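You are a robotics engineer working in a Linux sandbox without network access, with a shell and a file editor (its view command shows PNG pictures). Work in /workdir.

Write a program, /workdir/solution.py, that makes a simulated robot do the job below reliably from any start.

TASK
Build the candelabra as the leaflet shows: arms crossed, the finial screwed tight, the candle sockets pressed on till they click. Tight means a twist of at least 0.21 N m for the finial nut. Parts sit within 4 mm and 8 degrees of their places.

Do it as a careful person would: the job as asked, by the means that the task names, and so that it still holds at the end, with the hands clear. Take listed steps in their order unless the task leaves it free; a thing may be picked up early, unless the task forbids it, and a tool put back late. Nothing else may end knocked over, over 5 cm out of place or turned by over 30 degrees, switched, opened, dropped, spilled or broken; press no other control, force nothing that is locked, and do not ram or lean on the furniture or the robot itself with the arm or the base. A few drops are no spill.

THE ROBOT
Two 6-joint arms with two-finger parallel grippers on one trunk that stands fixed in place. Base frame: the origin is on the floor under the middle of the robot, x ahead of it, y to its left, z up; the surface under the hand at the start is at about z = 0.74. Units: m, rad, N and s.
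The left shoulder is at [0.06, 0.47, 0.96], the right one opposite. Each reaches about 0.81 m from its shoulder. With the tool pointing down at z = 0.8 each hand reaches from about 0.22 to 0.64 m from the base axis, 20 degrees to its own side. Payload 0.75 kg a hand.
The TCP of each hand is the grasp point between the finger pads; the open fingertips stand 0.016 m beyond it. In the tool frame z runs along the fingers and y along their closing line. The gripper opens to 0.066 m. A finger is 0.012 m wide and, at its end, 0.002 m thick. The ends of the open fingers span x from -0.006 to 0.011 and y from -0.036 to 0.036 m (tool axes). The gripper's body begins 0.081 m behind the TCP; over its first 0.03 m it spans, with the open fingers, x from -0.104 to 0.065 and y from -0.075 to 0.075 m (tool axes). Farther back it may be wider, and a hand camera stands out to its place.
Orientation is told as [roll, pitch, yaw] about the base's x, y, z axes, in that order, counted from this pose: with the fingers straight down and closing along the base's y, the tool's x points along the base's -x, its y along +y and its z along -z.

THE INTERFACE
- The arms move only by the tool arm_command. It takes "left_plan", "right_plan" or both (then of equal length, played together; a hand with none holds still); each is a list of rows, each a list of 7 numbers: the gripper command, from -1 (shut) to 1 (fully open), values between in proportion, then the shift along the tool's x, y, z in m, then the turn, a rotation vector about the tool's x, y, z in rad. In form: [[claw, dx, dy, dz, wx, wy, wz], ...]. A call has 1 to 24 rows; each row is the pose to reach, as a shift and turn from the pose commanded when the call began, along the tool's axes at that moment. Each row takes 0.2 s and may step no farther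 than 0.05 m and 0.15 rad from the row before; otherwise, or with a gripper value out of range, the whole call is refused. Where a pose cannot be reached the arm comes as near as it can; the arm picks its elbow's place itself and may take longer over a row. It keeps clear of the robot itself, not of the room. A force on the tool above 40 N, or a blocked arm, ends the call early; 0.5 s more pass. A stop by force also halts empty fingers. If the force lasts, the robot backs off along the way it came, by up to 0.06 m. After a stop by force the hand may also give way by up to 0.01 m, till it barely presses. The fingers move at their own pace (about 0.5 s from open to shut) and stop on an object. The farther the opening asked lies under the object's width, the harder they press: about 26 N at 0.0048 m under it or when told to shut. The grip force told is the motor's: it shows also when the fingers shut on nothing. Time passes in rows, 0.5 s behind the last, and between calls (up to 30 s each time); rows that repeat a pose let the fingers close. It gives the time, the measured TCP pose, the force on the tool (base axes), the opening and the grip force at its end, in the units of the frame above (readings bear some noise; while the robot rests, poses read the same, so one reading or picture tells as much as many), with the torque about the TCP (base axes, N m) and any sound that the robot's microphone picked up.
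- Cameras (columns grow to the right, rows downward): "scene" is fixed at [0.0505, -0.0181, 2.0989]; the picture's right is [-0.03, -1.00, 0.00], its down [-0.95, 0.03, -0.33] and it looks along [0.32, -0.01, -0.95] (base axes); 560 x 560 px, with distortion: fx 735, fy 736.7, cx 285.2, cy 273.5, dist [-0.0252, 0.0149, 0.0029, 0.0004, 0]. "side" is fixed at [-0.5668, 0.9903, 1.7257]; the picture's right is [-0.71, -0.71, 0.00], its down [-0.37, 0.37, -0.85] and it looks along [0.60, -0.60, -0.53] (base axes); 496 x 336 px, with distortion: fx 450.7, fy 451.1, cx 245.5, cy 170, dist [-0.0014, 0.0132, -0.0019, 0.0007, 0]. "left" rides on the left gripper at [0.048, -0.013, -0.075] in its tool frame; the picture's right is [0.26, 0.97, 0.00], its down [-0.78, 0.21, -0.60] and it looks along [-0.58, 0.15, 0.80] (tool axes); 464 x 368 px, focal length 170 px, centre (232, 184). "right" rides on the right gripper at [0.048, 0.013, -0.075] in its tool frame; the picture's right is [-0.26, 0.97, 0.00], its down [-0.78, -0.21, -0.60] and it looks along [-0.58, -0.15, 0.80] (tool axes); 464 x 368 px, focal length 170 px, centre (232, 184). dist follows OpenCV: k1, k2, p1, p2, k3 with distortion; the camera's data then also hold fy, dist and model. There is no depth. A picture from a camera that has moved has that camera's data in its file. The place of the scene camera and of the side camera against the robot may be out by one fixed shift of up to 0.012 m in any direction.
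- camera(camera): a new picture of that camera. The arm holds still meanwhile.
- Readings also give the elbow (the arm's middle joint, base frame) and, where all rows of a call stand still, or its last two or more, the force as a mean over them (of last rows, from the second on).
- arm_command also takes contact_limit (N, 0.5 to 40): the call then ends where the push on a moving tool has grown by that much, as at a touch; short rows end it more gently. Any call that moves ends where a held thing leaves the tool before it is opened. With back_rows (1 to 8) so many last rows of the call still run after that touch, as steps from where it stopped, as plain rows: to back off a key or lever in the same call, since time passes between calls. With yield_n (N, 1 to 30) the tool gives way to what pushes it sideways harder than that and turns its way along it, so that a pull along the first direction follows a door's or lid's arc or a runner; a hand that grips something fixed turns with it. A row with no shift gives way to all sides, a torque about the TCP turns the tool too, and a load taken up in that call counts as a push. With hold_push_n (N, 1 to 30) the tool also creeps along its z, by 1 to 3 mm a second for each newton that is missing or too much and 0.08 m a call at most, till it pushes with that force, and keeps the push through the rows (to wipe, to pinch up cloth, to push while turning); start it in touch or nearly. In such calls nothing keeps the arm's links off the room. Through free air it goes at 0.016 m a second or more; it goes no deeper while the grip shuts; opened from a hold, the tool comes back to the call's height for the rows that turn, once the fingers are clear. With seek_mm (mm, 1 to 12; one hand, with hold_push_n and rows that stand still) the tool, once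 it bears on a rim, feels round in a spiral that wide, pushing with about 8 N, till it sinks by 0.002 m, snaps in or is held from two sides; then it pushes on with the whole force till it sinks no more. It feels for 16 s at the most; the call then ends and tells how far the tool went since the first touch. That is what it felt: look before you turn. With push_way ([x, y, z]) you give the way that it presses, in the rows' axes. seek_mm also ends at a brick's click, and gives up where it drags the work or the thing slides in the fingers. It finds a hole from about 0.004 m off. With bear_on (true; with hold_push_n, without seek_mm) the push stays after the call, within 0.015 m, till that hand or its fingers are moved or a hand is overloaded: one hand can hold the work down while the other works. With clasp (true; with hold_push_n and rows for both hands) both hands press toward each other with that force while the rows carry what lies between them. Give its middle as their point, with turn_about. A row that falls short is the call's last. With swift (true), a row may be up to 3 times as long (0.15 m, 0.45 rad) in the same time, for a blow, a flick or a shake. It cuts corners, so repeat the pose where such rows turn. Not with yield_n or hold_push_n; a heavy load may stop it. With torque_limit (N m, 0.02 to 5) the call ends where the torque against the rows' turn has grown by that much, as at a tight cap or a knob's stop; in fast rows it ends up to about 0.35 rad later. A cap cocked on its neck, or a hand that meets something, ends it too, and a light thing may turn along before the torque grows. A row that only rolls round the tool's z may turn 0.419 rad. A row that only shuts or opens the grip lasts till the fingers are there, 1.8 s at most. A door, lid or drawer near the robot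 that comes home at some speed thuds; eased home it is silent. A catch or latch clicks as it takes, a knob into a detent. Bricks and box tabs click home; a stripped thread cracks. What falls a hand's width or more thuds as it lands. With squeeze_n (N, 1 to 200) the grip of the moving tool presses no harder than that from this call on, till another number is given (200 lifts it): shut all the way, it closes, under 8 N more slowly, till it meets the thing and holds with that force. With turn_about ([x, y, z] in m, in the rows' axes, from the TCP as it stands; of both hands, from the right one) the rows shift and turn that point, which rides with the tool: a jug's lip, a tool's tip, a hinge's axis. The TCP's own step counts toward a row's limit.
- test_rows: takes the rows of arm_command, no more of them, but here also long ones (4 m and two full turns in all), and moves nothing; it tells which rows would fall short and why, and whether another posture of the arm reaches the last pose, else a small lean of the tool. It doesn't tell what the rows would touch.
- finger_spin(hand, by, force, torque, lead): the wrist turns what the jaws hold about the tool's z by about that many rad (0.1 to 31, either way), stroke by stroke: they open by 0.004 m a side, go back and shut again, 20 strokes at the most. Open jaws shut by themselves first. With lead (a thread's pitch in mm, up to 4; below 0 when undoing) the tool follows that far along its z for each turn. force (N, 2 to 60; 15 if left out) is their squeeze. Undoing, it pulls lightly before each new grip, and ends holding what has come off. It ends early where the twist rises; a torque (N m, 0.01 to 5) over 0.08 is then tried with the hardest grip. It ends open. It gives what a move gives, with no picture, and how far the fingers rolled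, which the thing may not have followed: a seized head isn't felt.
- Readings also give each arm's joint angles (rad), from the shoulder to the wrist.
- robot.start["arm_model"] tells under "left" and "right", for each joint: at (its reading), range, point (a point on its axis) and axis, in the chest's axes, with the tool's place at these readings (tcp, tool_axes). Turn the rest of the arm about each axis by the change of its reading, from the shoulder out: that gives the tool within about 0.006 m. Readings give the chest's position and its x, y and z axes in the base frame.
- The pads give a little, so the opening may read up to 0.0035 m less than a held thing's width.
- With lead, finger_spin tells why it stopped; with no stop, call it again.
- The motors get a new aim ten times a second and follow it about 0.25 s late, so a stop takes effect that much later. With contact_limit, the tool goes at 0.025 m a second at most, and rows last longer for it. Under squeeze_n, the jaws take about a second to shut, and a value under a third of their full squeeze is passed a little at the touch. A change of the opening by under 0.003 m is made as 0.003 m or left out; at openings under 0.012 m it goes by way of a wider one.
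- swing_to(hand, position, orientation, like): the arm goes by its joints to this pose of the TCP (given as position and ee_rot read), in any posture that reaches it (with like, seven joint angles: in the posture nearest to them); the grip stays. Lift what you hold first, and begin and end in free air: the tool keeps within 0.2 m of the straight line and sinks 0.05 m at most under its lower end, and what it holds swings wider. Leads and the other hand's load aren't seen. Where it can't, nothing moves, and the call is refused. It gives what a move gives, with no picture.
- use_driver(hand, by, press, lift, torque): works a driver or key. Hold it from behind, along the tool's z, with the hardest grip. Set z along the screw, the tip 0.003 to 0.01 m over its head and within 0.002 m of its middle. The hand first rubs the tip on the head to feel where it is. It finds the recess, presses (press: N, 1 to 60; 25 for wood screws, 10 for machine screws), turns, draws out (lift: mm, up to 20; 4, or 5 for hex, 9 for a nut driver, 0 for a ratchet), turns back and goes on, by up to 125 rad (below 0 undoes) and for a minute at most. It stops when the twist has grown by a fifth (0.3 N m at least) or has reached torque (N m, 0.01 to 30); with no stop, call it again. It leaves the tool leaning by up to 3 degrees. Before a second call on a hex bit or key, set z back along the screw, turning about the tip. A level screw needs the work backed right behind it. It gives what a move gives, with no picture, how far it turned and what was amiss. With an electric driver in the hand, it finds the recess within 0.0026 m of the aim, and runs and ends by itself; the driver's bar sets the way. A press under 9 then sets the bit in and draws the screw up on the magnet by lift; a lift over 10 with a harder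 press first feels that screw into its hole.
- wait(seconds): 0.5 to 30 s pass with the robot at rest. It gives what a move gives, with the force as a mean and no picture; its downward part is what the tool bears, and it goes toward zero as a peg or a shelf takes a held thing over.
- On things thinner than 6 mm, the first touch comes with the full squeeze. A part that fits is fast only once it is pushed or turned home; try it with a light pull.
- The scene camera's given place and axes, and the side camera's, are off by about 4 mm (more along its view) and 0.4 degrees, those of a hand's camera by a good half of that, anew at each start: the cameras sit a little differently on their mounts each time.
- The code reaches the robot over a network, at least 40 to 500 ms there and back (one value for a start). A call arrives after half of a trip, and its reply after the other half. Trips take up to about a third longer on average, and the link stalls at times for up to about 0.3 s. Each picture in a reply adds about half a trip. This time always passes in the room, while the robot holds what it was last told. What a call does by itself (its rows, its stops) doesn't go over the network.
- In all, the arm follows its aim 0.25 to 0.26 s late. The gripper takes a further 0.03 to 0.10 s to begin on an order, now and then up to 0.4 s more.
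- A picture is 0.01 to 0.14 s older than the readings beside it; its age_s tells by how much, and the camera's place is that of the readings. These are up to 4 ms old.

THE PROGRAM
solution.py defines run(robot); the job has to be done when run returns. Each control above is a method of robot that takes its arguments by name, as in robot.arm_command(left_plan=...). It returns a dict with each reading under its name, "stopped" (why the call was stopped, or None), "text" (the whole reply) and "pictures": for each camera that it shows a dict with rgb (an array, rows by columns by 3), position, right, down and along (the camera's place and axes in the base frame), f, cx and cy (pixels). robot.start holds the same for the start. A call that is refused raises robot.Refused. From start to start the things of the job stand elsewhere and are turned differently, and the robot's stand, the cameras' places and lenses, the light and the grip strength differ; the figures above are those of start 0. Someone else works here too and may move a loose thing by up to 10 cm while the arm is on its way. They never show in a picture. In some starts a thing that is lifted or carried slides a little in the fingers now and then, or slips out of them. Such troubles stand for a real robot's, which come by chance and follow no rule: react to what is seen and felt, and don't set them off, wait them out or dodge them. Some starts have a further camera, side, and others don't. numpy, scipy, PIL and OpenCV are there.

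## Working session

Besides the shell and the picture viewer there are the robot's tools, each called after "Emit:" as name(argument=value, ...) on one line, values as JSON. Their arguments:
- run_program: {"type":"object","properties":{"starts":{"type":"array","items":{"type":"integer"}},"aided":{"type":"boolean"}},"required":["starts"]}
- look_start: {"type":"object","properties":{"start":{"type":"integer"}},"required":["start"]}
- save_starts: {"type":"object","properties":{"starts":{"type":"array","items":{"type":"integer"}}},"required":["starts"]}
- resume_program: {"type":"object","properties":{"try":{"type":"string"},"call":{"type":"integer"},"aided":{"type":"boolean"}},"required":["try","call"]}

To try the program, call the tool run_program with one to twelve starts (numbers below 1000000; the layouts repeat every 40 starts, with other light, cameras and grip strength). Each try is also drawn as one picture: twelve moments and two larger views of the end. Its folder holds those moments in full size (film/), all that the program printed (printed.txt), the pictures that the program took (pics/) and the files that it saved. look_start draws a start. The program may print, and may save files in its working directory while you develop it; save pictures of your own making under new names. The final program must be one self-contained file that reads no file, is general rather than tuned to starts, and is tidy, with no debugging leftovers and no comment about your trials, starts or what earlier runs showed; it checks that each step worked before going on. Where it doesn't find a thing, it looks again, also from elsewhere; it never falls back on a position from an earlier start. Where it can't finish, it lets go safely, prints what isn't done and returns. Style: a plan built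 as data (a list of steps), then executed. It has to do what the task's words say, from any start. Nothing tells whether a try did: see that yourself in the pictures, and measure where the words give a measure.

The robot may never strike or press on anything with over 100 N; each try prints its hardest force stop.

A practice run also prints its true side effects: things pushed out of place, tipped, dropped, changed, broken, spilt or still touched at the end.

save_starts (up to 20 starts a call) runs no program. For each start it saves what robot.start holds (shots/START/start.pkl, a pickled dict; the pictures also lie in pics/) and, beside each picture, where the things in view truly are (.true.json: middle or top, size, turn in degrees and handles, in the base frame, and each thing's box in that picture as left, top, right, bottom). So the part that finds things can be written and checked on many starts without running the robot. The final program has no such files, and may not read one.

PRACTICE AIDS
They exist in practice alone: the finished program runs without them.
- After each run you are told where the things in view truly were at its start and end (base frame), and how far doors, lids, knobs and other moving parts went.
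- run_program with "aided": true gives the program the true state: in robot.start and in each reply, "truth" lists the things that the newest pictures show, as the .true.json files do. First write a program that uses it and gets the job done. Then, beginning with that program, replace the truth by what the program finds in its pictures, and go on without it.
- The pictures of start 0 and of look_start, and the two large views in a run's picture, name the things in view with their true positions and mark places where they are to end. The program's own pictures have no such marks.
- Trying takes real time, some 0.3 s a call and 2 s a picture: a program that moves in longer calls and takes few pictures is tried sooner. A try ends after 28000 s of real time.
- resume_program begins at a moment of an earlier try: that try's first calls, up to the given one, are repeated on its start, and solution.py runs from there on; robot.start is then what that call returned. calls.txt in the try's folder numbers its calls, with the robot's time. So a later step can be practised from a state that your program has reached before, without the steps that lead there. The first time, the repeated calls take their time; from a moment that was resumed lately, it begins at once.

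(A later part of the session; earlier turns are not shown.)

Emit:
run_program(starts=[143,145,208,148,149,150,151,152,153,154], aided=true)

```text
start 143: the program ran to its end; ended at 1637 s after 864 calls; force stops 0; side effects: none; picture: runs/069_start143/film.png
truly, at the start (base frame, m): candelabra foot middle [0.397, 0.083, 0.824], turned -166.0 degrees; faceted bead middle [0.539, 0.134, 0.754], turned 51.0 degrees; gem spacer middle [0.419, 0.429, 0.746], turned 9.0 degrees; faceted bead middle [0.548, 0.258, 0.754], turned 148.0 degrees; candelabra arm middle [0.353, 0.209, 0.763], turned 3.0 degrees; faceted bead middle [0.297, 0.443, 0.754], turned -60.0 degrees; candelabra arm middle [0.312, 0.291, 0.763], turned 13.0 degrees; drip ring middle [0.282, -0.22, 0.747], turned 179.0 degrees; taper candle middle [0.458, -0.122, 0.8], turned -90.0 degrees; drip ring middle [0.226, -0.03, 0.747], turned -159.0 degrees; taper candle middle [0.458, -0.174, 0.8], turned -90.0 degrees; drip ring middle [0.54, 0.059, 0.747], turned 111.0 degrees; taper candle middle [0.458, -0.226, 0.8], turned -90.0 degrees; drip ring middle [0.561, -0.237, 0.747], turned 79.0 degrees; taper candle middle [0.458, -0.278, 0.8], turned -90.0 degrees; finial nut middle [0.59, 0.355, 0.755], turned -159.0 degrees
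truly, at the end (base frame, m): candelabra foot middle [0.34, 0.015, 0.824], turned -162.0 degrees; faceted bead middle [0.34, 0.015, 0.871], turned 80.0 degrees; gem spacer middle [0.34, 0.014, 0.808], turned 176.0 degrees; faceted bead middle [0.339, 0.014, 0.829], turned 128.0 degrees; candelabra arm middle [0.34, 0.015, 0.866], turned 19.0 degrees; faceted bead middle [0.34, 0.016, 0.788], turned 129.0 degrees; candelabra arm middle [0.34, 0.015, 0.908], turned 105.0 degrees; drip ring middle [0.43, 0.046, 0.882], turned 89.0 degrees; taper candle middle [0.251, -0.016, 0.949], turned 160.0 degrees; drip ring middle [0.365, -0.077, 0.924], turned 102.0 degrees; taper candle middle [0.364, -0.077, 0.991], turned -100.0 degrees; drip ring middle [0.251, -0.016, 0.882], turned -149.0 degrees; taper candle middle [0.316, 0.106, 0.991], turned -160.0 degrees; drip ring middle [0.316, 0.106, 0.924], turned 50.0 degrees; taper candle middle [0.43, 0.045, 0.949], turned 177.0 degrees; finial nut middle [0.34, 0.015, 0.921], turned 14.0 degrees
[493 952s] The finial is tightened to 0.40 N m.
[864 1636s] The candelabra is built.
[861 1624s] == step 27 take the hands away real 817
end real 820

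start 145: the program ran to its end; ended at 1417 s after 841 calls; force stops 0; side effects: none; picture: runs/069_start145/film.png
truly, at the start (base frame, m): candelabra foot middle [0.469, 0.105, 0.824], turned 104.0 degrees; faceted bead middle [0.596, 0.409, 0.754], turned 146.0 degrees; gem spacer middle [0.408, 0.513, 0.746], turned 86.0 degrees; faceted bead middle [0.433, 0.42, 0.754], turned 78.0 degrees; candelabra arm middle [0.496, 0.261, 0.763], turned -3.0 degrees; faceted bead middle [0.275, 0.39, 0.754], turned -126.0 degrees; candelabra arm middle [0.444, 0.338, 0.763], turned -12.0 degrees; drip ring middle [0.265, 0.02, 0.747], turned -80.0 degrees; taper candle middle [0.508, -0.072, 0.8], turned -90.0 degrees; drip ring middle [0.608, -0.014, 0.747], turned -58.0 degrees; taper candle middle [0.508, -0.124, 0.8], turned -90.0 degrees; drip ring middle [0.286, 0.278, 0.747], turned 109.0 degrees; taper candle middle [0.508, -0.176, 0.8], turned -90.0 degrees; drip ring middle [0.391, -0.121, 0.747], turned -14.0 degrees; taper candle middle [0.508, -0.228, 0.8], turned -90.0 degrees; finial nut middle [0.345, 0.453, 0.755], turned 92.0 degrees
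truly, at the end (base frame, m): candelabra foot middle [0.312, 0.034, 0.824], turned 76.0 degrees; faceted bead middle [0.311, 0.034, 0.788], turned -144.0 degrees; gem spacer middle [0.312, 0.034, 0.808], turned 174.0 degrees; faceted bead middle [0.312, 0.035, 0.829], turned 147.0 degrees; candelabra arm middle [0.312, 0.034, 0.908], turned 75.0 degrees; faceted bead middle [0.312, 0.035, 0.871], turned -37.0 degrees; candelabra arm middle [0.312, 0.034, 0.866], turned -15.0 degrees; drip ring middle [0.337, 0.126, 0.924], turned 173.0 degrees; taper candle middle [0.286, -0.058, 0.991], turned -70.0 degrees; drip ring middle [0.287, -0.058, 0.924], turned -13.0 degrees; taper candle middle [0.22, 0.058, 0.949], turned -71.0 degrees; drip ring middle [0.404, 0.01, 0.882], turned -126.0 degrees; taper candle middle [0.404, 0.01, 0.949], turned -163.0 degrees; drip ring middle [0.22, 0.058, 0.882], turned -34.0 degrees; taper candle middle [0.336, 0.126, 0.991], turned -140.0 degrees; finial nut middle [0.312, 0.034, 0.921], turned 31.0 degrees
[442 741s] The finial is tightened to 0.39 N m.
[841 1417s] The candelabra is built.
[838 1407s] == step 27 take the hands away real 738
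end real 740

start 208: the program ran to its end; ended at 1355 s after 863 calls; force stops 0; side effects: none; picture: runs/069_start208/film.png
truly, at the start (base frame, m): candelabra foot middle [0.287, 0.05, 0.824], turned 69.0 degrees; faceted bead middle [0.504, 0.489, 0.754], turned -143.0 degrees; gem spacer middle [0.481, 0.399, 0.746], turned 70.0 degrees; faceted bead middle [0.203, 0.194, 0.754], turned 35.0 degrees; candelabra arm middle [0.459, 0.233, 0.763], turned 163.0 degrees; faceted bead middle [0.342, 0.396, 0.754], turned 146.0 degrees; candelabra arm middle [0.348, 0.32, 0.763], turned 0.0 degrees; drip ring middle [0.331, -0.229, 0.747], turned -117.0 degrees; taper candle middle [0.433, -0.068, 0.8], turned -84.0 degrees; drip ring middle [0.338, -0.132, 0.747], turned -169.0 degrees; taper candle middle [0.439, -0.12, 0.8], turned -84.0 degrees; drip ring middle [0.581, -0.176, 0.747], turned -88.0 degrees; taper candle middle [0.444, -0.171, 0.8], turned -84.0 degrees; drip ring middle [0.428, 0.027, 0.747], turned 115.0 degrees; taper candle middle [0.45, -0.223, 0.8], turned -84.0 degrees; finial nut middle [0.527, 0.328, 0.755], turned 108.0 degrees
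truly, at the end (base frame, m): candelabra foot middle [0.312, 0.027, 0.824], turned 59.0 degrees; faceted bead middle [0.312, 0.027, 0.788], turned -160.0 degrees; gem spacer middle [0.311, 0.027, 0.808], turned 80.0 degrees; faceted bead middle [0.311, 0.027, 0.829], turned 48.0 degrees; candelabra arm middle [0.311, 0.028, 0.866], turned -121.0 degrees; faceted bead middle [0.311, 0.027, 0.871], turned -144.0 degrees; candelabra arm middle [0.311, 0.028, 0.908], turned -31.0 degrees; drip ring middle [0.229, 0.076, 0.924], turned 83.0 degrees; taper candle middle [0.263, -0.055, 0.949], turned -166.0 degrees; drip ring middle [0.263, -0.055, 0.882], turned -150.0 degrees; taper candle middle [0.393, -0.021, 0.991], turned -94.0 degrees; drip ring middle [0.393, -0.021, 0.924], turned -108.0 degrees; taper candle middle [0.23, 0.076, 0.991], turned -154.0 degrees; drip ring middle [0.359, 0.11, 0.882], turned 56.0 degrees; taper candle middle [0.359, 0.109, 0.949], turned -174.0 degrees; finial nut middle [0.312, 0.027, 0.921], turned 70.0 degrees
[459 726s] The finial is tightened to 0.39 N m.
[667 1045s] Could not put on socket 3: the socket is not where it was.
[863 1355s] The candelabra is built.
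[860 1346s] == step 27 take the hands away real 756
end real 758

start 148: the program ran to its end; ended at 1665 s after 947 calls; force stops 0; side effects: none; picture: runs/069_start148/film.png
truly, at the start (base frame, m): candelabra foot middle [0.302, -0.062, 0.824], turned 87.0 degrees; faceted bead middle [0.247, 0.187, 0.754], turned 112.0 degrees; gem spacer middle [0.231, 0.27, 0.746], turned 15.0 degrees; faceted bead middle [0.396, 0.267, 0.754], turned -155.0 degrees; candelabra arm middle [0.321, 0.079, 0.763], turned 166.0 degrees; faceted bead middle [0.331, 0.165, 0.754], turned 83.0 degrees; candelabra arm middle [0.5, 0.157, 0.763], turned 84.0 degrees; drip ring middle [0.235, -0.427, 0.747], turned 119.0 degrees; taper candle middle [0.458, -0.222, 0.8], turned -90.0 degrees; drip ring middle [0.203, -0.292, 0.747], turned 110.0 degrees; taper candle middle [0.458, -0.274, 0.8], turned -90.0 degrees; drip ring middle [0.309, -0.274, 0.747], turned 4.0 degrees; taper candle middle [0.458, -0.326, 0.8], turned -90.0 degrees; drip ring middle [0.501, -0.471, 0.747], turned 151.0 degrees; taper candle middle [0.458, -0.378, 0.8], turned -90.0 degrees; finial nut middle [0.4, 0.173, 0.755], turned -177.0 degrees
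truly, at the end (base frame, m): candelabra foot middle [0.322, 0.038, 0.824], turned 113.0 degrees; faceted bead middle [0.322, 0.038, 0.871], turned -159.0 degrees; gem spacer middle [0.322, 0.038, 0.808], turned 125.0 degrees; faceted bead middle [0.322, 0.039, 0.829], turned 153.0 degrees; candelabra arm middle [0.322, 0.038, 0.866], turned 114.0 degrees; faceted bead middle [0.322, 0.037, 0.788], turned 101.0 degrees; candelabra arm middle [0.322, 0.038, 0.908], turned 24.0 degrees; drip ring middle [0.235, -0.001, 0.924], turned 32.0 degrees; taper candle middle [0.283, 0.125, 0.949], turned 70.0 degrees; drip ring middle [0.36, -0.049, 0.882], turned -10.0 degrees; taper candle middle [0.235, -0.001, 0.991], turned -50.0 degrees; drip ring middle [0.283, 0.125, 0.882], turned 123.0 degrees; taper candle middle [0.361, -0.049, 0.949], turned -160.0 degrees; drip ring middle [0.408, 0.077, 0.924], turned 91.0 degrees; taper candle middle [0.408, 0.077, 0.991], turned -173.0 degrees; finial nut middle [0.322, 0.038, 0.921], turned -122.0 degrees
[213 379s]   ! arm_command ['stopped in row 4 (left hand): the held thing left the tool; the commanded pose is now the measured one']
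[213 379s] Could not thread the first arm: stopped in row 4 (left hand): the held thing left the tool; the commanded pose is now the measured one.
[556 983s] The finial is tightened to 0.39 N m.
[947 1665s] The candelabra is built.
[944 1656s] == step 27 take the hands away real 876
end real 879

start 149: the program ran to its end; ended at 1517 s after 933 calls; force stops 0; side effects: none; picture: runs/069_start149/film.png
truly, at the start (base frame, m): candelabra foot middle [0.523, 0.054, 0.824], turned 13.0 degrees; faceted bead middle [0.384, 0.407, 0.754], turned -58.0 degrees; gem spacer middle [0.383, 0.274, 0.746], turned 177.0 degrees; faceted bead middle [0.452, 0.273, 0.754], turned 96.0 degrees; candelabra arm middle [0.349, 0.135, 0.763], turned 86.0 degrees; faceted bead middle [0.293, 0.342, 0.754], turned -76.0 degrees; candelabra arm middle [0.527, 0.196, 0.763], turned -174.0 degrees; drip ring middle [0.312, -0.088, 0.747], turned 134.0 degrees; taper candle middle [0.523, -0.101, 0.8], turned -93.0 degrees; drip ring middle [0.343, -0.228, 0.747], turned -5.0 degrees; taper candle middle [0.52, -0.153, 0.8], turned -93.0 degrees; drip ring middle [0.656, -0.223, 0.747], turned -46.0 degrees; taper candle middle [0.517, -0.205, 0.8], turned -93.0 degrees; drip ring middle [0.638, -0.097, 0.747], turned 29.0 degrees; taper candle middle [0.514, -0.257, 0.8], turned -93.0 degrees; finial nut middle [0.535, 0.281, 0.755], turned -146.0 degrees
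truly, at the end (base frame, m): candelabra foot middle [0.321, 0.017, 0.824], turned 24.0 degrees; faceted bead middle [0.321, 0.017, 0.788], turned 51.0 degrees; gem spacer middle [0.321, 0.018, 0.808], turned 117.0 degrees; faceted bead middle [0.321, 0.017, 0.829], turned 136.0 degrees; candelabra arm middle [0.322, 0.017, 0.866], turned -66.0 degrees; faceted bead middle [0.321, 0.017, 0.871], turned 44.0 degrees; candelabra arm middle [0.321, 0.017, 0.908], turned -156.0 degrees; drip ring middle [0.407, 0.056, 0.924], turned 13.0 degrees; taper candle middle [0.235, -0.022, 0.991], turned -64.0 degrees; drip ring middle [0.283, 0.104, 0.882], turned -178.0 degrees; taper candle middle [0.36, -0.07, 0.949], turned -164.0 degrees; drip ring middle [0.36, -0.069, 0.882], turned -7.0 degrees; taper candle middle [0.283, 0.104, 0.949], turned -82.0 degrees; drip ring middle [0.235, -0.021, 0.924], turned -61.0 degrees; taper candle middle [0.408, 0.056, 0.991], turned -154.0 degrees; finial nut middle [0.321, 0.017, 0.921], turned 70.0 degrees
[62 117s]   ! arm_command ['stopped in row 5 (left hand): the held thing left the tool; the commanded pose is now the measured one']
[62 117s] Could not bring the foot within reach of both hands: stopped in row 5 (left hand): the held thing left the tool; the commanded pose is now t
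[253 423s] Could not thread the second purple bead: the purple bead is not where it was.
[538 904s] The finial is tightened to 0.39 N m.
[933 1517s] The candelabra is built.
[930 1508s] == step 27 take the hands away real 820
end real 822

start 150: the program ran to its end; ended at 1387 s after 935 calls; force stops 0; side effects: none; picture: runs/069_start150/film.png
truly, at the start (base frame, m): candelabra foot middle [0.49, 0.186, 0.824], turned -94.0 degrees; faceted bead middle [0.352, 0.359, 0.754], turned 53.0 degrees; gem spacer middle [0.304, 0.258, 0.746], turned 164.0 degrees; faceted bead middle [0.349, 0.444, 0.754], turned 33.0 degrees; candelabra arm middle [0.462, 0.301, 0.763], turned 0.0 degrees; faceted bead middle [0.542, 0.529, 0.754], turned -120.0 degrees; candelabra arm middle [0.548, 0.431, 0.763], turned -179.0 degrees; drip ring middle [0.644, 0.139, 0.747], turned 73.0 degrees; taper candle middle [0.502, 0.043, 0.8], turned -73.0 degrees; drip ring middle [0.348, -0.039, 0.747], turned -118.0 degrees; taper candle middle [0.517, -0.007, 0.8], turned -73.0 degrees; drip ring middle [0.329, 0.146, 0.747], turned 158.0 degrees; taper candle middle [0.532, -0.057, 0.8], turned -73.0 degrees; drip ring middle [0.337, -0.149, 0.747], turned -178.0 degrees; taper candle middle [0.547, -0.107, 0.8], turned -73.0 degrees; finial nut middle [0.446, 0.535, 0.755], turned -83.0 degrees
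truly, at the end (base frame, m): candelabra foot middle [0.306, 0.035, 0.824], turned -146.0 degrees; faceted bead middle [0.306, 0.035, 0.871], turned -79.0 degrees; gem spacer middle [0.306, 0.036, 0.808], turned 14.0 degrees; faceted bead middle [0.307, 0.036, 0.829], turned -150.0 degrees; candelabra arm middle [0.306, 0.035, 0.866], turned 31.0 degrees; faceted bead middle [0.306, 0.035, 0.788], turned 70.0 degrees; candelabra arm middle [0.306, 0.035, 0.908], turned 120.0 degrees; drip ring middle [0.224, -0.013, 0.882], turned 144.0 degrees; taper candle middle [0.388, 0.084, 0.949], turned -54.0 degrees; drip ring middle [0.354, -0.047, 0.924], turned 73.0 degrees; taper candle middle [0.259, 0.117, 0.991], turned -65.0 degrees; drip ring middle [0.388, 0.083, 0.882], turned -19.0 degrees; taper candle middle [0.224, -0.014, 0.949], turned 177.0 degrees; drip ring middle [0.258, 0.117, 0.924], turned 93.0 degrees; taper candle middle [0.354, -0.047, 0.991], turned -64.0 degrees; finial nut middle [0.306, 0.035, 0.921], turned -143.0 degrees
[474 694s] The finial is tightened to 0.38 N m.
[935 1387s] The candelabra is built.
[932 1377s] == step 27 take the hands away real 732
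end real 734

start 151: the program ran to its end; ended at 1645 s after 964 calls; force stops 0; side effects: none; picture: runs/069_start151/film.png
truly, at the start (base frame, m): candelabra foot middle [0.368, 0.039, 0.824], turned 141.0 degrees; faceted bead middle [0.548, 0.419, 0.754], turned 163.0 degrees; gem spacer middle [0.522, 0.189, 0.746], turned -5.0 degrees; faceted bead middle [0.443, 0.345, 0.754], turned -91.0 degrees; candelabra arm middle [0.339, 0.192, 0.763], turned -5.0 degrees; faceted bead middle [0.536, 0.254, 0.754], turned -166.0 degrees; candelabra arm middle [0.373, 0.258, 0.763], turned 0.0 degrees; drip ring middle [0.288, -0.12, 0.747], turned 142.0 degrees; taper candle middle [0.512, -0.107, 0.8], turned -92.0 degrees; drip ring middle [0.317, -0.366, 0.747], turned 130.0 degrees; taper candle middle [0.51, -0.159, 0.8], turned -92.0 degrees; drip ring middle [0.583, 0.07, 0.747], turned -163.0 degrees; taper candle middle [0.508, -0.211, 0.8], turned -92.0 degrees; drip ring middle [0.421, -0.119, 0.747], turned 115.0 degrees; taper candle middle [0.506, -0.263, 0.8], turned -92.0 degrees; finial nut middle [0.315, 0.328, 0.755], turned 39.0 degrees
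truly, at the end (base frame, m): candelabra foot middle [0.33, 0.049, 0.824], turned 119.0 degrees; faceted bead middle [0.33, 0.048, 0.788], turned 93.0 degrees; gem spacer middle [0.33, 0.049, 0.808], turned 1.0 degrees; faceted bead middle [0.329, 0.05, 0.829], turned 19.0 degrees; candelabra arm middle [0.33, 0.049, 0.908], turned 117.0 degrees; faceted bead middle [0.33, 0.05, 0.871], turned 150.0 degrees; candelabra arm middle [0.33, 0.049, 0.866], turned 28.0 degrees; drip ring middle [0.413, 0.094, 0.882], turned 52.0 degrees; taper candle middle [0.246, 0.004, 0.949], turned -82.0 degrees; drip ring middle [0.372, -0.035, 0.924], turned -49.0 degrees; taper candle middle [0.372, -0.036, 0.991], turned -102.0 degrees; drip ring middle [0.287, 0.135, 0.924], turned 177.0 degrees; taper candle middle [0.287, 0.133, 0.991], turned -142.0 degrees; drip ring middle [0.246, 0.004, 0.882], turned 115.0 degrees; taper candle middle [0.413, 0.094, 0.949], turned -153.0 degrees; finial nut middle [0.33, 0.049, 0.921], turned 57.0 degrees
[183 317s]   ! arm_command ['stopped in row 7 (left hand): the held thing left the tool; the commanded pose is now the measured one']
[183 317s] Could not thread the second purple bead: stopped in row 7 (left hand): the held thing left the tool; the commanded pose is now the measured
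[539 936s] The finial is tightened to 0.39 N m.
[964 1645s] The candelabra is built.
[961 1635s] == step 27 take the hands away real 886
end real 889

start 152: the program ran to its end; ended at 1333 s after 798 calls; force stops 0; side effects: none; picture: runs/069_start152/film.png
truly, at the start (base frame, m): candelabra foot middle [0.333, 0.051, 0.824], turned -55.0 degrees; faceted bead middle [0.543, 0.341, 0.754], turned -34.0 degrees; gem spacer middle [0.477, 0.348, 0.746], turned -13.0 degrees; faceted bead middle [0.567, 0.22, 0.754], turned 2.0 degrees; candelabra arm middle [0.42, 0.191, 0.763], turned 6.0 degrees; faceted bead middle [0.365, 0.426, 0.754], turned -64.0 degrees; candelabra arm middle [0.423, 0.278, 0.763], turned 2.0 degrees; drip ring middle [0.322, -0.311, 0.747], turned 96.0 degrees; taper candle middle [0.519, -0.125, 0.8], turned -84.0 degrees; drip ring middle [0.378, -0.09, 0.747], turned -92.0 degrees; taper candle middle [0.524, -0.177, 0.8], turned -84.0 degrees; drip ring middle [0.564, -0.041, 0.747], turned 168.0 degrees; taper candle middle [0.529, -0.229, 0.8], turned -84.0 degrees; drip ring middle [0.524, 0.106, 0.747], turned -26.0 degrees; taper candle middle [0.534, -0.281, 0.8], turned -84.0 degrees; finial nut middle [0.252, 0.33, 0.755], turned -162.0 degrees
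truly, at the end (base frame, m): candelabra foot middle [0.333, 0.051, 0.824], turned -55.0 degrees; faceted bead middle [0.333, 0.051, 0.788], turned 36.0 degrees; gem spacer middle [0.333, 0.05, 0.808], turned 50.0 degrees; faceted bead middle [0.332, 0.051, 0.829], turned -49.0 degrees; candelabra arm middle [0.333, 0.051, 0.866], turned -56.0 degrees; faceted bead middle [0.333, 0.051, 0.871], turned 4.0 degrees; candelabra arm middle [0.333, 0.051, 0.908], turned -146.0 degrees; drip ring middle [0.387, -0.027, 0.882], turned 19.0 degrees; taper candle middle [0.254, -0.002, 0.991], turned -54.0 degrees; drip ring middle [0.28, 0.129, 0.882], turned 179.0 degrees; taper candle middle [0.387, -0.028, 0.949], turned -95.0 degrees; drip ring middle [0.254, -0.001, 0.924], turned -143.0 degrees; taper candle middle [0.279, 0.129, 0.949], turned -135.0 degrees; drip ring middle [0.412, 0.104, 0.924], turned 13.0 degrees; taper candle middle [0.412, 0.104, 0.991], turned -133.0 degrees; finial nut middle [0.333, 0.051, 0.921], turned 48.0 degrees
[394 646s] The finial is tightened to 0.40 N m.
[430 708s] Could not put on drip ring 2: the ring is not where it was.
[798 1332s] The candelabra is built.
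[795 1322s] == step 27 take the hands away real 710
end real 712

start 153: the program ran to its end; ended at 1364 s after 886 calls; force stops 0; side effects: none; picture: runs/069_start153/film.png
truly, at the start (base frame, m): candelabra foot middle [0.432, 0.083, 0.824], turned 44.0 degrees; faceted bead middle [0.568, 0.15, 0.754], turned -173.0 degrees; gem spacer middle [0.277, 0.402, 0.746], turned -98.0 degrees; faceted bead middle [0.333, 0.424, 0.754], turned -80.0 degrees; candelabra arm middle [0.471, 0.255, 0.763], turned -15.0 degrees; faceted bead middle [0.253, 0.495, 0.754], turned -48.0 degrees; candelabra arm middle [0.408, 0.336, 0.763], turned 2.0 degrees; drip ring middle [0.249, -0.032, 0.747], turned 2.0 degrees; taper candle middle [0.473, -0.062, 0.8], turned -100.0 degrees; drip ring middle [0.28, -0.111, 0.747], turned -69.0 degrees; taper candle middle [0.465, -0.114, 0.8], turned -100.0 degrees; drip ring middle [0.59, -0.305, 0.747], turned 73.0 degrees; taper candle middle [0.456, -0.165, 0.8], turned -100.0 degrees; drip ring middle [0.565, -0.186, 0.747], turned 69.0 degrees; taper candle middle [0.447, -0.216, 0.8], turned -100.0 degrees; finial nut middle [0.287, 0.199, 0.755], turned 104.0 degrees
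truly, at the end (base frame, m): candelabra foot middle [0.322, 0.02, 0.824], turned 30.0 degrees; faceted bead middle [0.322, 0.019, 0.788], turned -149.0 degrees; gem spacer middle [0.322, 0.02, 0.808], turned -11.0 degrees; faceted bead middle [0.321, 0.02, 0.829], turned 88.0 degrees; candelabra arm middle [0.322, 0.02, 0.866], turned 30.0 degrees; faceted bead middle [0.322, 0.02, 0.871], turned -150.0 degrees; candelabra arm middle [0.322, 0.02, 0.908], turned -61.0 degrees; drip ring middle [0.404, 0.067, 0.882], turned -64.0 degrees; taper candle middle [0.239, -0.029, 0.949], turned -136.0 degrees; drip ring middle [0.276, 0.102, 0.924], turned -170.0 degrees; taper candle middle [0.368, -0.064, 0.991], turned -129.0 degrees; drip ring middle [0.368, -0.063, 0.924], turned 123.0 degrees; taper candle middle [0.275, 0.102, 0.991], turned -161.0 degrees; drip ring middle [0.24, -0.029, 0.882], turned 109.0 degrees; taper candle middle [0.404, 0.067, 0.949], turned -172.0 degrees; finial nut middle [0.322, 0.02, 0.921], turned -170.0 degrees
[502 782s] The finial is tightened to 0.39 N m.
[648 992s] Could not put on socket 2: the socket is not where it was.
[886 1364s] The candelabra is built.
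[883 1355s] == step 27 take the hands away real 745
end real 747

start 154: the program ran to its end; ended at 1261 s after 767 calls; force stops 0; side effects: none; picture: runs/069_start154/film.png
truly, at the start (base frame, m): candelabra foot middle [0.409, -0.005, 0.824], turned -102.0 degrees; faceted bead middle [0.465, 0.326, 0.754], turned -60.0 degrees; gem spacer middle [0.243, 0.187, 0.746], turned 27.0 degrees; faceted bead middle [0.413, 0.137, 0.754], turned 143.0 degrees; candelabra arm middle [0.593, 0.112, 0.763], turned -100.0 degrees; faceted bead middle [0.567, 0.341, 0.754], turned -130.0 degrees; candelabra arm middle [0.413, 0.221, 0.763], turned -1.0 degrees; drip ring middle [0.329, 0.141, 0.747], turned -78.0 degrees; taper candle middle [0.488, -0.135, 0.8], turned -83.0 degrees; drip ring middle [0.324, -0.409, 0.747], turned -60.0 degrees; taper candle middle [0.494, -0.187, 0.8], turned -83.0 degrees; drip ring middle [0.489, 0.14, 0.747], turned -22.0 degrees; taper candle middle [0.501, -0.238, 0.8], turned -83.0 degrees; drip ring middle [0.62, -0.125, 0.747], turned -121.0 degrees; taper candle middle [0.507, -0.29, 0.8], turned -83.0 degrees; finial nut middle [0.387, 0.393, 0.755], turned -3.0 degrees
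truly, at the end (base frame, m): candelabra foot middle [0.325, 0.024, 0.824], turned -44.0 degrees; faceted bead middle [0.325, 0.024, 0.788], turned 10.0 degrees; gem spacer middle [0.324, 0.024, 0.808], turned 166.0 degrees; faceted bead middle [0.324, 0.025, 0.829], turned 162.0 degrees; candelabra arm middle [0.325, 0.025, 0.908], turned -136.0 degrees; faceted bead middle [0.324, 0.025, 0.871], turned -61.0 degrees; candelabra arm middle [0.325, 0.025, 0.866], turned -44.0 degrees; drip ring middle [0.393, 0.09, 0.924], turned -8.0 degrees; taper candle middle [0.257, -0.042, 0.991], turned -82.0 degrees; drip ring middle [0.392, -0.041, 0.882], turned -120.0 degrees; taper candle middle [0.392, -0.042, 0.949], turned -92.0 degrees; drip ring middle [0.256, 0.091, 0.882], turned 8.0 degrees; taper candle middle [0.257, 0.09, 0.949], turned -143.0 degrees; drip ring middle [0.257, -0.041, 0.924], turned -91.0 degrees; taper candle middle [0.393, 0.091, 0.991], turned -152.0 degrees; finial nut middle [0.325, 0.024, 0.921], turned 34.0 degrees
[400 672s] The finial is tightened to 0.39 N m.
[767 1260s] The candelabra is built.
[764 1250s] == step 27 take the hands away real 654
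end real 657
```

View /workdir/runs/069_start149/film.png

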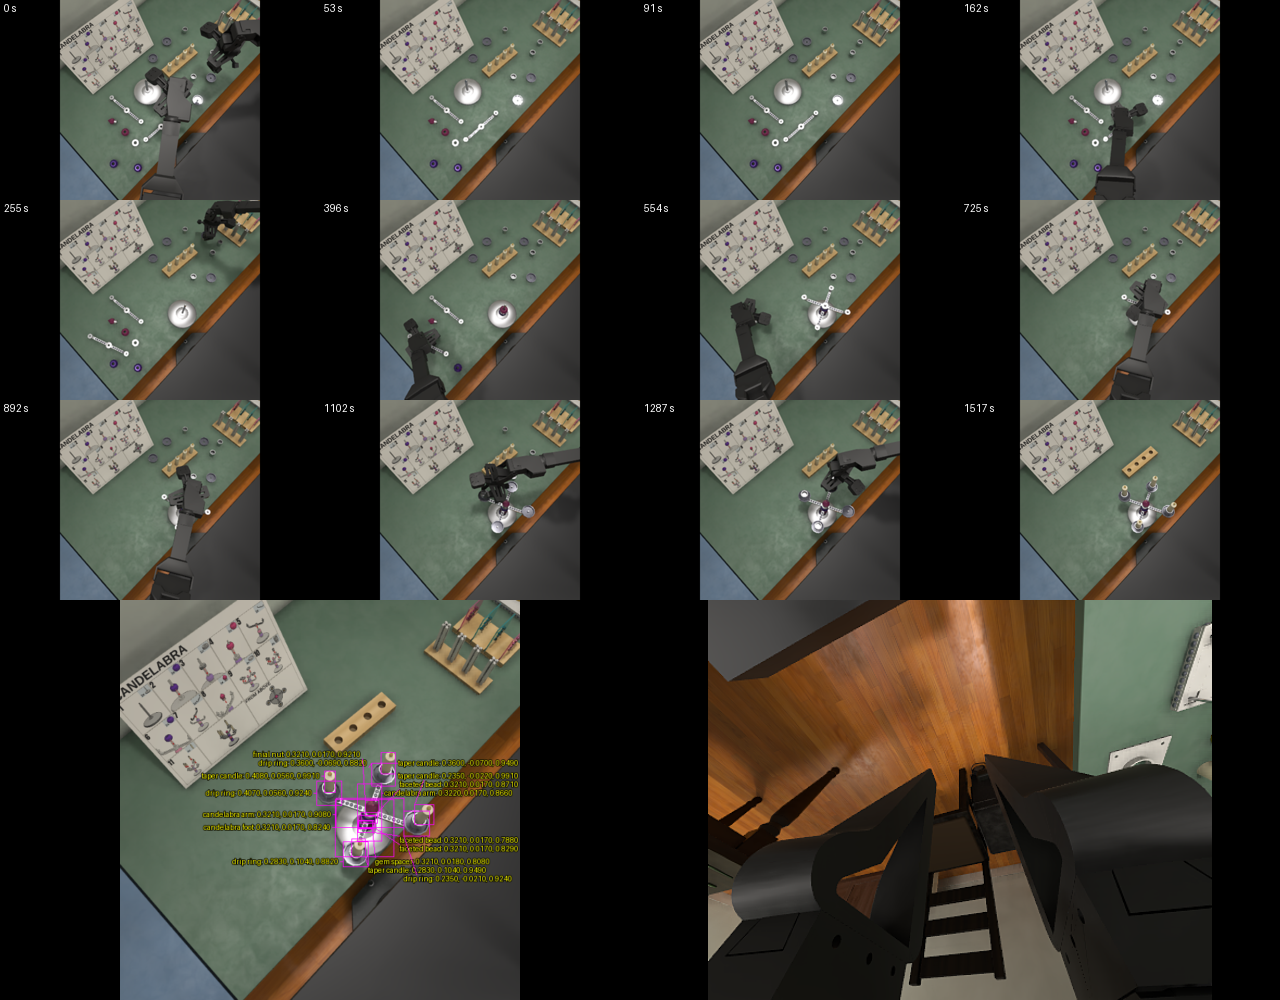

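```bash
cd /workdir; sed -n 1,300p src/b_vision.py
```

```text
# ---------------------------------------------------------------- the parts

def annulus(inner, outer, *centres):
    return lambda u, v: np.any([abs(np.hypot(u - c, v) - (inner + outer) / 2) <= (outer - inner) / 2
                                for c in centres or (0,)], axis=0)


def strips(u0, u1, v0, v1):
    return lambda u, v: (abs(u) >= u0) & (abs(u) <= u1) & (abs(v) >= v0) & (abs(v) <= v1)


@functools.cache
def scatter(region):
    """Points all over a region."""
    points = np.random.default_rng(0).uniform(-0.12, 0.12, (2, 60000))
    return points.T[region(*points)]


def rectangle(u, v, z):
    corners = [(u, v, z), (-u, v, z), (-u, -v, z), (u, -v, z)]
    return list(zip(corners, corners[1:] + corners[:1]))


def solid(*circles, sides=28, x=0.0):
    """The corners of the convex solid that these circles (radius, height) span."""
    angles = (np.arange(sides) + 0.5) * 2 * np.pi / sides
    return np.vstack([np.c_[x + r * np.cos(angles), r * np.sin(angles), z + 0 * angles] for r, z in circles])


PIN, FLANGE, PIN_TOP, CUP = 0.095, 0.031, 0.047, 0.034
COLLAR, SQUARE_TOP, ROD_TOP = 0.034, 0.154, 0.169
WITHIN_REACH = (0.14, -0.66), (0.8, 0.62)
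CANDLE_HOLES = (-0.078, -0.026, 0.026, 0.078)
MAT, GREY, PURPLE, PINK, WARM, BRIGHT, DIM, SOLID = range(8)

# Each kind of part, upright with its origin under its middle:
#   rims   circles (radius, height, offset along x) and
#   lines  straight edges that show from above,
#   hulls  convex solids whose outlines show,
#   close  those whose outlines show only in the hand,
#   zones  what a map from above shows at a height round it (tone, height, region),
#   body   upright cylinders (offset along x, radius, height) that enclose it,
#   grip   its width between the fingers, the height at which they hold it and how far beyond the TCP that is,
#   leans  how far the hand may lean for that, if not as it likes,
#   period the turn after which it looks the same, if it is not round,
#   rough  how far its facets stray from a round outline.
# One that may fall over also has
#   tilts  the angles at which it comes to rest,
#   sides  the solids,
#   flanks the straight edges to either side,
#   bands  the circles round it and
#   soles  the circles underneath that show then,
#   fallen its zones when it lies on its side,
#   rights the tilt from which it falls upright when let go, if no hand can turn it all the way.
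BEAD = dict(hulls=[solid((0.0117, 0.028), (0.018, 0.019), (0.018, 0.009))], rims=[(0.006, 0.028, 0)], rough=0.0005,
            body=[(0, 0.019, 0.028)], grip=(0.037, 0.014, 0.008), tilts=(0.96, np.pi / 2), soles=[(0.006, 0, 0)],
            sides=[solid((0.0117, 0.028), (0.018, 0.019), (0.018, 0.009), (0.0117, 0))])
GEM = solid((0.012, 0.0135), (0.0144, 0.02), (0.0144, 0.029), (0.0015, 0.044))
DISH = solid((0.0255, 0.014), (0.0255, 0.005), (0.014, 0))
PINS = [solid((0.0035, FLANGE + 0.003), (0.0035, PIN_TOP), sides=12, x=x) for x in (-PIN, PIN)]
BENDS = [[(0.016, 0.005, 0.0285 - r)] + [(0.0705 + r * np.sin(a), 0.005, 0.0285 - r * np.cos(a)) for a in np.arange(5) / 3]
         for r in (0.019, 0.0275)]
KINDS = {
    'foot': dict(rims=[(0.07, 0.014, 0), (0.03, 0.023, 0)], grip=(0.009, 0.058, 0.005), leans=(0.75, 0.85, 0.95),
                 body=[(0, 0.07, 0.014), (0, 0.03, 0.024), (0, 0.014, COLLAR)],
                 zones=[(GREY, 0.012, annulus(0, 0.064)), (BRIGHT, 0.012, annulus(0.02, 0.06)),
                        (MAT, 0.008, annulus(0.076, 0.083))]),
    'rod': dict(hulls=[solid((0.0053, COLLAR), (0.0053, SQUARE_TOP - 0.001), sides=4),
                       solid((0.0025, SQUARE_TOP + 0.004), (0.0025, ROD_TOP), sides=12)], body=[(0, 0.005, ROD_TOP)]),
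    'rack': dict(lines=rectangle(0.105, 0.0275, 0.025), period=np.pi,
                 body=[(x, 0.0275, 0.025) for x in np.linspace(-0.088, 0.088, 11)],
                 zones=[(WARM, 0.025, strips(0, 0.1, 0, 0.022)), (MAT, 0.02, strips(0, 0.1, 0.035, 0.042)),
                        (MAT, 0.02, strips(0.112, 0.12, 0, 0.025))]),
    'arm': dict(rims=[(0.0145, 0.014, 0), (0.011, FLANGE, -PIN), (0.011, FLANGE, PIN)], hulls=PINS,
                lines=rectangle(0.004, 0.004, 0.014) + [((0.016 * s, y, 0.011), (0.062 * s, y, 0.011))
                                                        for s in (-1, 1) for y in (-0.006, 0.006)],
                period=np.pi, grip=(0.029, 0.009, 0.009), leans=(0, 0.15, 0.3, 0.45),
                body=[(0, 0.0145, 0.014)] + [(x * s, r, h) for s in (-1, 1) for x, r, h in (
                    (0.022, 0.007, 0.012), (0.034, 0.007, 0.012), (0.046, 0.007, 0.012), (0.058, 0.007, 0.012),
                    (0.07, 0.007, 0.016), (0.08, 0.007, 0.024), (PIN, 0.011, FLANGE), (PIN, 0.004, PIN_TOP))],
                zones=[(GREY, 0.011, strips(0, 0.066, 0, 0.004)), (MAT, 0.011, strips(0.022, 0.07, 0.011, 0.016)),
                       (GREY, 0.014, annulus(0.007, 0.012)), (GREY, FLANGE, annulus(0, 0.009, -PIN, PIN))],
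                tilts=(np.pi / 2, 1.77), rights=0.7, soles=[(0.0145, 0, 0)],
                sides=[solid((0.0145, 0), (0.0145, 0.014)), *PINS],
                flanks=[np.multiply(line, (x, y, 1)) for bend in BENDS for line in zip(bend, bend[1:])
                        for x in (-1, 1) for y in (-1, 1)],
                fallen=[(GREY, 0.02, strips(0, 0.066, 0, 0.003)), (MAT, 0.015, strips(0, 0.055, 0.013, 0.018)),
                        (MAT, 0.015, strips(0.095, 0.11, 0, 0.003))]),
    'pin': dict(rims=[(0.011, 0, 0)], hulls=[solid((0.0035, 0.003), (0.0035, PIN_TOP - FLANGE), sides=12)],
                body=[(0, 0.0035, PIN_TOP - FLANGE)]),
    'purple bead': dict(BEAD, zones=[(PURPLE, 0.018, annulus(0.011, 0.016)), (MAT, 0.016, annulus(0.024, 0.028))]),
    'pink bead': dict(BEAD, zones=[(PINK, 0.018, annulus(0.011, 0.016)), (MAT, 0.016, annulus(0.024, 0.028))]),
    'finial': dict(hulls=[GEM], sides=[np.vstack([GEM, solid((0.011, 0))])], tilts=(1.4, np.pi / 2, 2.28),
                   body=[(0, 0.015, 0.044)], grip=(0.028, 0.0245, 0.005), leans=(0,), rough=0.0006,
                   zones=[(PINK, 0.026, annulus(0, 0.011)), (MAT, 0.024, annulus(0.02, 0.024))],
                   soles=[(0.011, 0, 0), (0.0025, 0, 0)],
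                   fallen=[(PINK, 0.018, annulus(0, 0.01, -0.004)), (GREY, 0.02, annulus(0, 0.006, 0.015)),
                           (MAT, 0.015, strips(0, 0.02, 0.02, 0.024))]),
    'spacer': dict(rims=[(0.0158, 0.013, 0), (0.006, 0.013, 0)], body=[(0, 0.016, 0.013)], grip=(0.03, 0.009, 0.009),
                   zones=[(GREY, 0.013, annulus(0.008, 0.013)), (BRIGHT, 0.013, annulus(0.008, 0.012)),
                          (DIM, 0.013, annulus(0, 0.003)), (MAT, 0.012, annulus(0.021, 0.025))],
                   tilts=(np.pi / 2,), sides=[solid((0.0158, 0), (0.0158, 0.013))], soles=[(0.0158, 0, 0), (0.006, 0, 0)],
                   fallen=[(SOLID, 0.028, strips(0, 0.004, 0, 0.01)), (MAT, 0.016, annulus(0.022, 0.026))]),
    'ring': dict(rims=[(0.0255, 0.014, 0), (0.0228, 0.014, 0), (0.004, 0.005, 0)], body=[(0, 0.026, 0.014)],
                 grip=(0.051, 0.009, 0.009), rough=0.0005,
                 zones=[(GREY, 0.008, annulus(0.008, 0.017)), (GREY, 0.012, annulus(0.018, 0.023)),
                        (MAT, 0.012, annulus(0.032, 0.037))], tilts=(np.pi,), rights=1.4,
                 close=[DISH], sides=[DISH], soles=[(0.0255, 0.005, 0), (0.004, 0, 0)]),
    'socket': dict(rims=[(0.014, CUP, 0), (0.0108, CUP, 0)], body=[(0, 0.014, CUP)], grip=(0.027, 0.026, 0.006),
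                   zones=[(GREY, CUP, annulus(0.009, 0.012)), (GREY, 0.03, annulus(0, 0.006)),
                          (MAT, CUP, annulus(0.018, 0.022))], tilts=(1.4, np.pi / 2, np.pi),
                   close=[solid((0.011, 0), (0.0135, 0.016), (0.0135, CUP))],
                   sides=[solid((0.0108, 0), (0.0135, 0.0147), (0.0135, CUP))], soles=[(0.0112, 0, 0), (0.0045, 0, 0)],
                   bands=[(0.0115, 0.0113), (0.0135, 0.0147)],
                   fallen=[(SOLID, 0.022, strips(0, 0.014, 0, 0.007)), (MAT, 0.015, strips(0, 0.018, 0.02, 0.024)),
                           (MAT, 0.015, strips(0.024, 0.028, 0, 0.012))]),
    'candle': dict(hulls=[solid((0.01, 0), (0.01, 0.089))], rims=[(0.01, 0.089, 0)], grip=(0.02, 0.066, 0.006),
                   body=[(0, 0.01, 0.089), (0, 0.004, 0.109)], tilts=(np.pi / 2,), soles=[(0.01, 0, 0)],
                   zones=[*[(SOLID, z, annulus(0, 0.007)) for z in (0.055, 0.02, 0.089)], (BRIGHT, 0.089, annulus(0.004, 0.009))],
                   sides=[solid((0.01, 0), (0.01, 0.089)), solid((0.003, 0.094), (0.0035, 0.099), (0.0005, 0.109))],
                   fallen=[(SOLID, 0.015, strips(0, 0.042, 0, 0.006)), (MAT, 0.01, strips(0, 0.045, 0.015, 0.019)),
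                           (MAT, 0.01, strips(0.052, 0.058, 0.007, 0.012))]),
}


class Part:
    def __init__(self, kind, position, axes=None):
        self.kind, self.shape = kind, KINDS[kind]
        self.p = np.array(position, float)
        self.R = np.eye(3) if axes is None else axes

    @property
    def yaw(self):
        return bearing(self.R[:, 0])

    @property
    def upright(self):
        return bool(self.R[2, 2] > 0.9)

    @property
    def inverted(self):
        return bool(self.R[2, 2] < -0.9)

    def at(self, x=0.0, z=0.0):
        return self.p + self.R @ [x, 0, z]

    @property
    def middle(self):
        return self.at(0, self.shape['body'][0][2] / 2)

    def moved(self, position, axes=None):
        return Part(self.kind, position, self.R if axes is None else axes)

    def zones(self, count):
        """For each of the part's zones: its tone, and up to so many points in it."""
        for tone, height, region in self.shape['zones']:
            centre = 2 * self.middle - self.at(0, height) if self.inverted else self.at(0, height)
            yield tone, centre + scatter(region)[:count] @ self.R.T[:2]

    def outline(self, view):
        """Points on the edges that the part shows in this view, and the edges' directions there."""
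        points, along = [np.zeros((0, 3))], [np.zeros((0, 3))]
        eye = (view.c - self.p) @ self.R
        arcs = [(*rim, np.pi) for rim in self.shape.get('rims', ()) if eye[2] > rim[1] + 0.008]
        arcs += [(*rim, np.pi) for rim in self.shape.get('soles', ()) if eye[2] < rim[1] - 0.008]
        arcs += [(*band, 0, 1.4) for band in self.shape.get('bands', ()) if not self.upright]
        for radius, z, x, half in arcs:
            count = int((12 + 1500 * radius) * half / np.pi)
            angles = bearing(eye) + half * np.arange(1 - count, count, 2) / count
            c, s = np.cos(angles), np.sin(angles)
            points.append(np.c_[x + radius * c, radius * s, z + 0 * c])
            along.append(np.c_[-s, c, 0 * c])
        lines = list(self.shape.get('lines', ())) if self.upright else \
            [(a, b) for a, b in self.shape.get('flanks', ()) if a[1] * eye[1] > 0]
        close = self.shape.get('close', ()) if np.linalg.norm(view.c - self.p) < 0.135 else ()
        for cloud in self.shape.get('hulls' if self.upright else 'sides', close):
            pixels = np.float32(view.project(self.p + cloud @ self.R.T))
            corners = cloud[cv2.convexHull(pixels, returnPoints=False)[:, 0]]
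            lines += zip(corners, np.roll(corners, 1, axis=0))
        for a, b in lines:
            step = np.subtract(b, a)
            count = int(np.linalg.norm(step) / 0.004) + 1
            points.append(a + np.outer((np.arange(count) + 0.5) / count, step))
            along.append(np.tile(step / np.linalg.norm(step), (count, 1)))
        return self.p + np.vstack(points) @ self.R.T, np.vstack(along) @ self.R.T


def hinge(kind):
    """The part's own axis about which it falls over."""
    return np.eye(3)[0 if kind == 'arm' else 1]


def tipped(kind, yaw, tilt):
    return rz(yaw) @ turn(-tilt * hinge(kind))


def resting(kind, place, axes):
    """A part that rests on the table with these axes and with its middle over this place."""
    part = Part(kind, np.zeros(3), axes)
    lowest = 0 if axes[2, 2] > 0.999 else (np.vstack(part.shape['sides']) @ axes[2]).min()
    return part.moved(np.r_[(place - part.middle)[:2], TABLE - lowest])


# ---------------------------------------------------------------- pictures

class View:
    """A picture from a pinhole camera at c with the axes R; `free` marks where nothing of the robot is."""

    def __init__(self, picture):
        self.f, self.middle = picture['f'], np.array([picture['cx'], picture['cy']]) - 0.5
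        self.c = np.array(picture['position'], float)
        self.R = Rotation.from_matrix(np.array([picture[k] for k in ('right', 'down', 'along')]).T).as_matrix()
        rgb = np.float32(picture['rgb'])
        self.free = np.ones(rgb.shape[:2], np.float32)
        if 'dist' in picture:
            def lens(fy):
                return np.array([[self.f, 0, self.middle[0]], [0, fy, self.middle[1]], [0, 0, 1]])
            rgb, self.free = (cv2.undistort(image, lens(picture['fy']), np.array(picture['dist'], float), None, lens(self.f))
                              for image in (rgb, self.free))
        self.rgb = cv2.GaussianBlur(rgb, (0, 0), 0.6)

    def project(self, points):
        local = (np.asarray(points) - self.c) @ self.R
        return local[..., :2] / np.maximum(local[..., 2:], 0.01) * self.f + self.middle

    def on_plane(self, pixel, z):
        ray = self.R @ np.r_[(np.asarray(pixel) - self.middle) / self.f, 1]
        return self.c + ray * (z - self.c[2]) / ray[2]

    @staticmethod
    def sample(image, pixels):
        if not pixels.size:
            return np.zeros(pixels.shape[:-1] + image.shape[2:])
        return cv2.remap(image, np.float32(pixels[..., 0]), np.float32(pixels[..., 1]), cv2.INTER_LINEAR)

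    def region(self, points):
        """The pixels within the outline of these points."""
        outline = cv2.convexHull(np.int32(np.clip(self.project(points), -4000, 4000)))
        return cv2.fillConvexPoly(np.zeros(self.free.shape, np.uint8), outline, 1)

    def covered(self, parts):
        """The pixels that these parts may cover."""
        mask = np.zeros(self.free.shape, np.uint8)
        for x, y, radius, bottom, top in cylinders(*parts):
            mask |= self.region(solid((radius + 0.003, bottom), (radius + 0.003, top)) + [x, y, 0])
        return mask

    def plain(self):
        return self.colours()

    def share(self, tone, points):
        """How much of what shows at these points has the tone."""
        free, share = (self.sample(image, self.project(points)[None]) for image in (self.free, self.plain[..., tone]))
        return ((free * share).sum() + 1) / (free.sum() + 1)

    def tint(self, part):
        """The share of the part's own tone in what shows in its place."""
        return self.share(*next(part.zones(60)))

    def mat_round(self, part, others, backdrop):
        """The share of mat in what shows round the part."""
        band = (cv2.dilate(self.covered([part]), np.ones((11, 11))) > self.covered([part, *others])) & (self.free > 0.9)
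        return self.colours(backdrop)[band, MAT].mean() if band.any() else 1.0

    def hide_fingers(self, fingers):
        near = cv2.dilate(sum(map(self.region, fingers)), np.ones((25, 25)))
        light = self.rgb.max(axis=2)
        dark = np.uint8(near * (light < max(0.42 * np.median(light[near == 0]), 1.6 * np.median(light[near > 0]))))
        dark = cv2.morphologyEx(dark, cv2.MORPH_OPEN, np.ones((3, 3)))
        self.free[cv2.dilate(dark, np.ones((5, 5))) > 0] = 0

    def tones(self):
        """Green, blue and brightness of each pixel, as logarithms against those of the mat."""
        red, green, blue = np.moveaxis(np.log(self.rgb + 10), 2, 0)
        tones = np.dstack([green - (red + blue) / 2, blue - red, (red + green + blue) / 3])
        mat = tones[(tones[..., 0] > 0.1) & (abs(tones[..., 1]) < 0.25)]
        return tones - np.float32(np.median(mat, axis=0) if len(mat) else (0.16, 0, 4.8))

    def without(self, parts):
        """The tones that the picture would have without these parts, but with the bare rack."""
        tones = self.tones() * (1 - self.covered(parts))[..., None]
        for rack in (self.covered([part]) > 0 for part in parts if part.kind == 'rack'):
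            tones[rack] = np.median(self.tones()[rack], axis=0)
        return tones

    def colours(self, backdrop=0):
        """How much each pixel looks like MAT, GREY, PURPLE, PINK, WARM, BRIGHT, DIM and anything SOLID. What has the
        tones of the backdrop counts as mat."""
        tones = self.tones()
        green, blue, light = np.moveaxis(tones, 2, 0)
        solid = ramp(np.minimum(*(np.linalg.norm((tones - usual) * [1, 0.5, 0], axis=2) for usual in (0, backdrop))),
                     0.055, 0.115)
        gem = ramp(-green, 0.26, 0.36) * solid
        warm = ramp(-blue, 0.18, 0.3) * (solid - gem)
        pink = gem * ramp(-blue, -0.1, 0.1)
        return np.float32(np.dstack([1 - solid, solid - gem - warm, gem - pink, pink, warm,
                                     ramp(light, -0.3, 0.2), ramp(-light, -0.55, -0.1), solid]))
```

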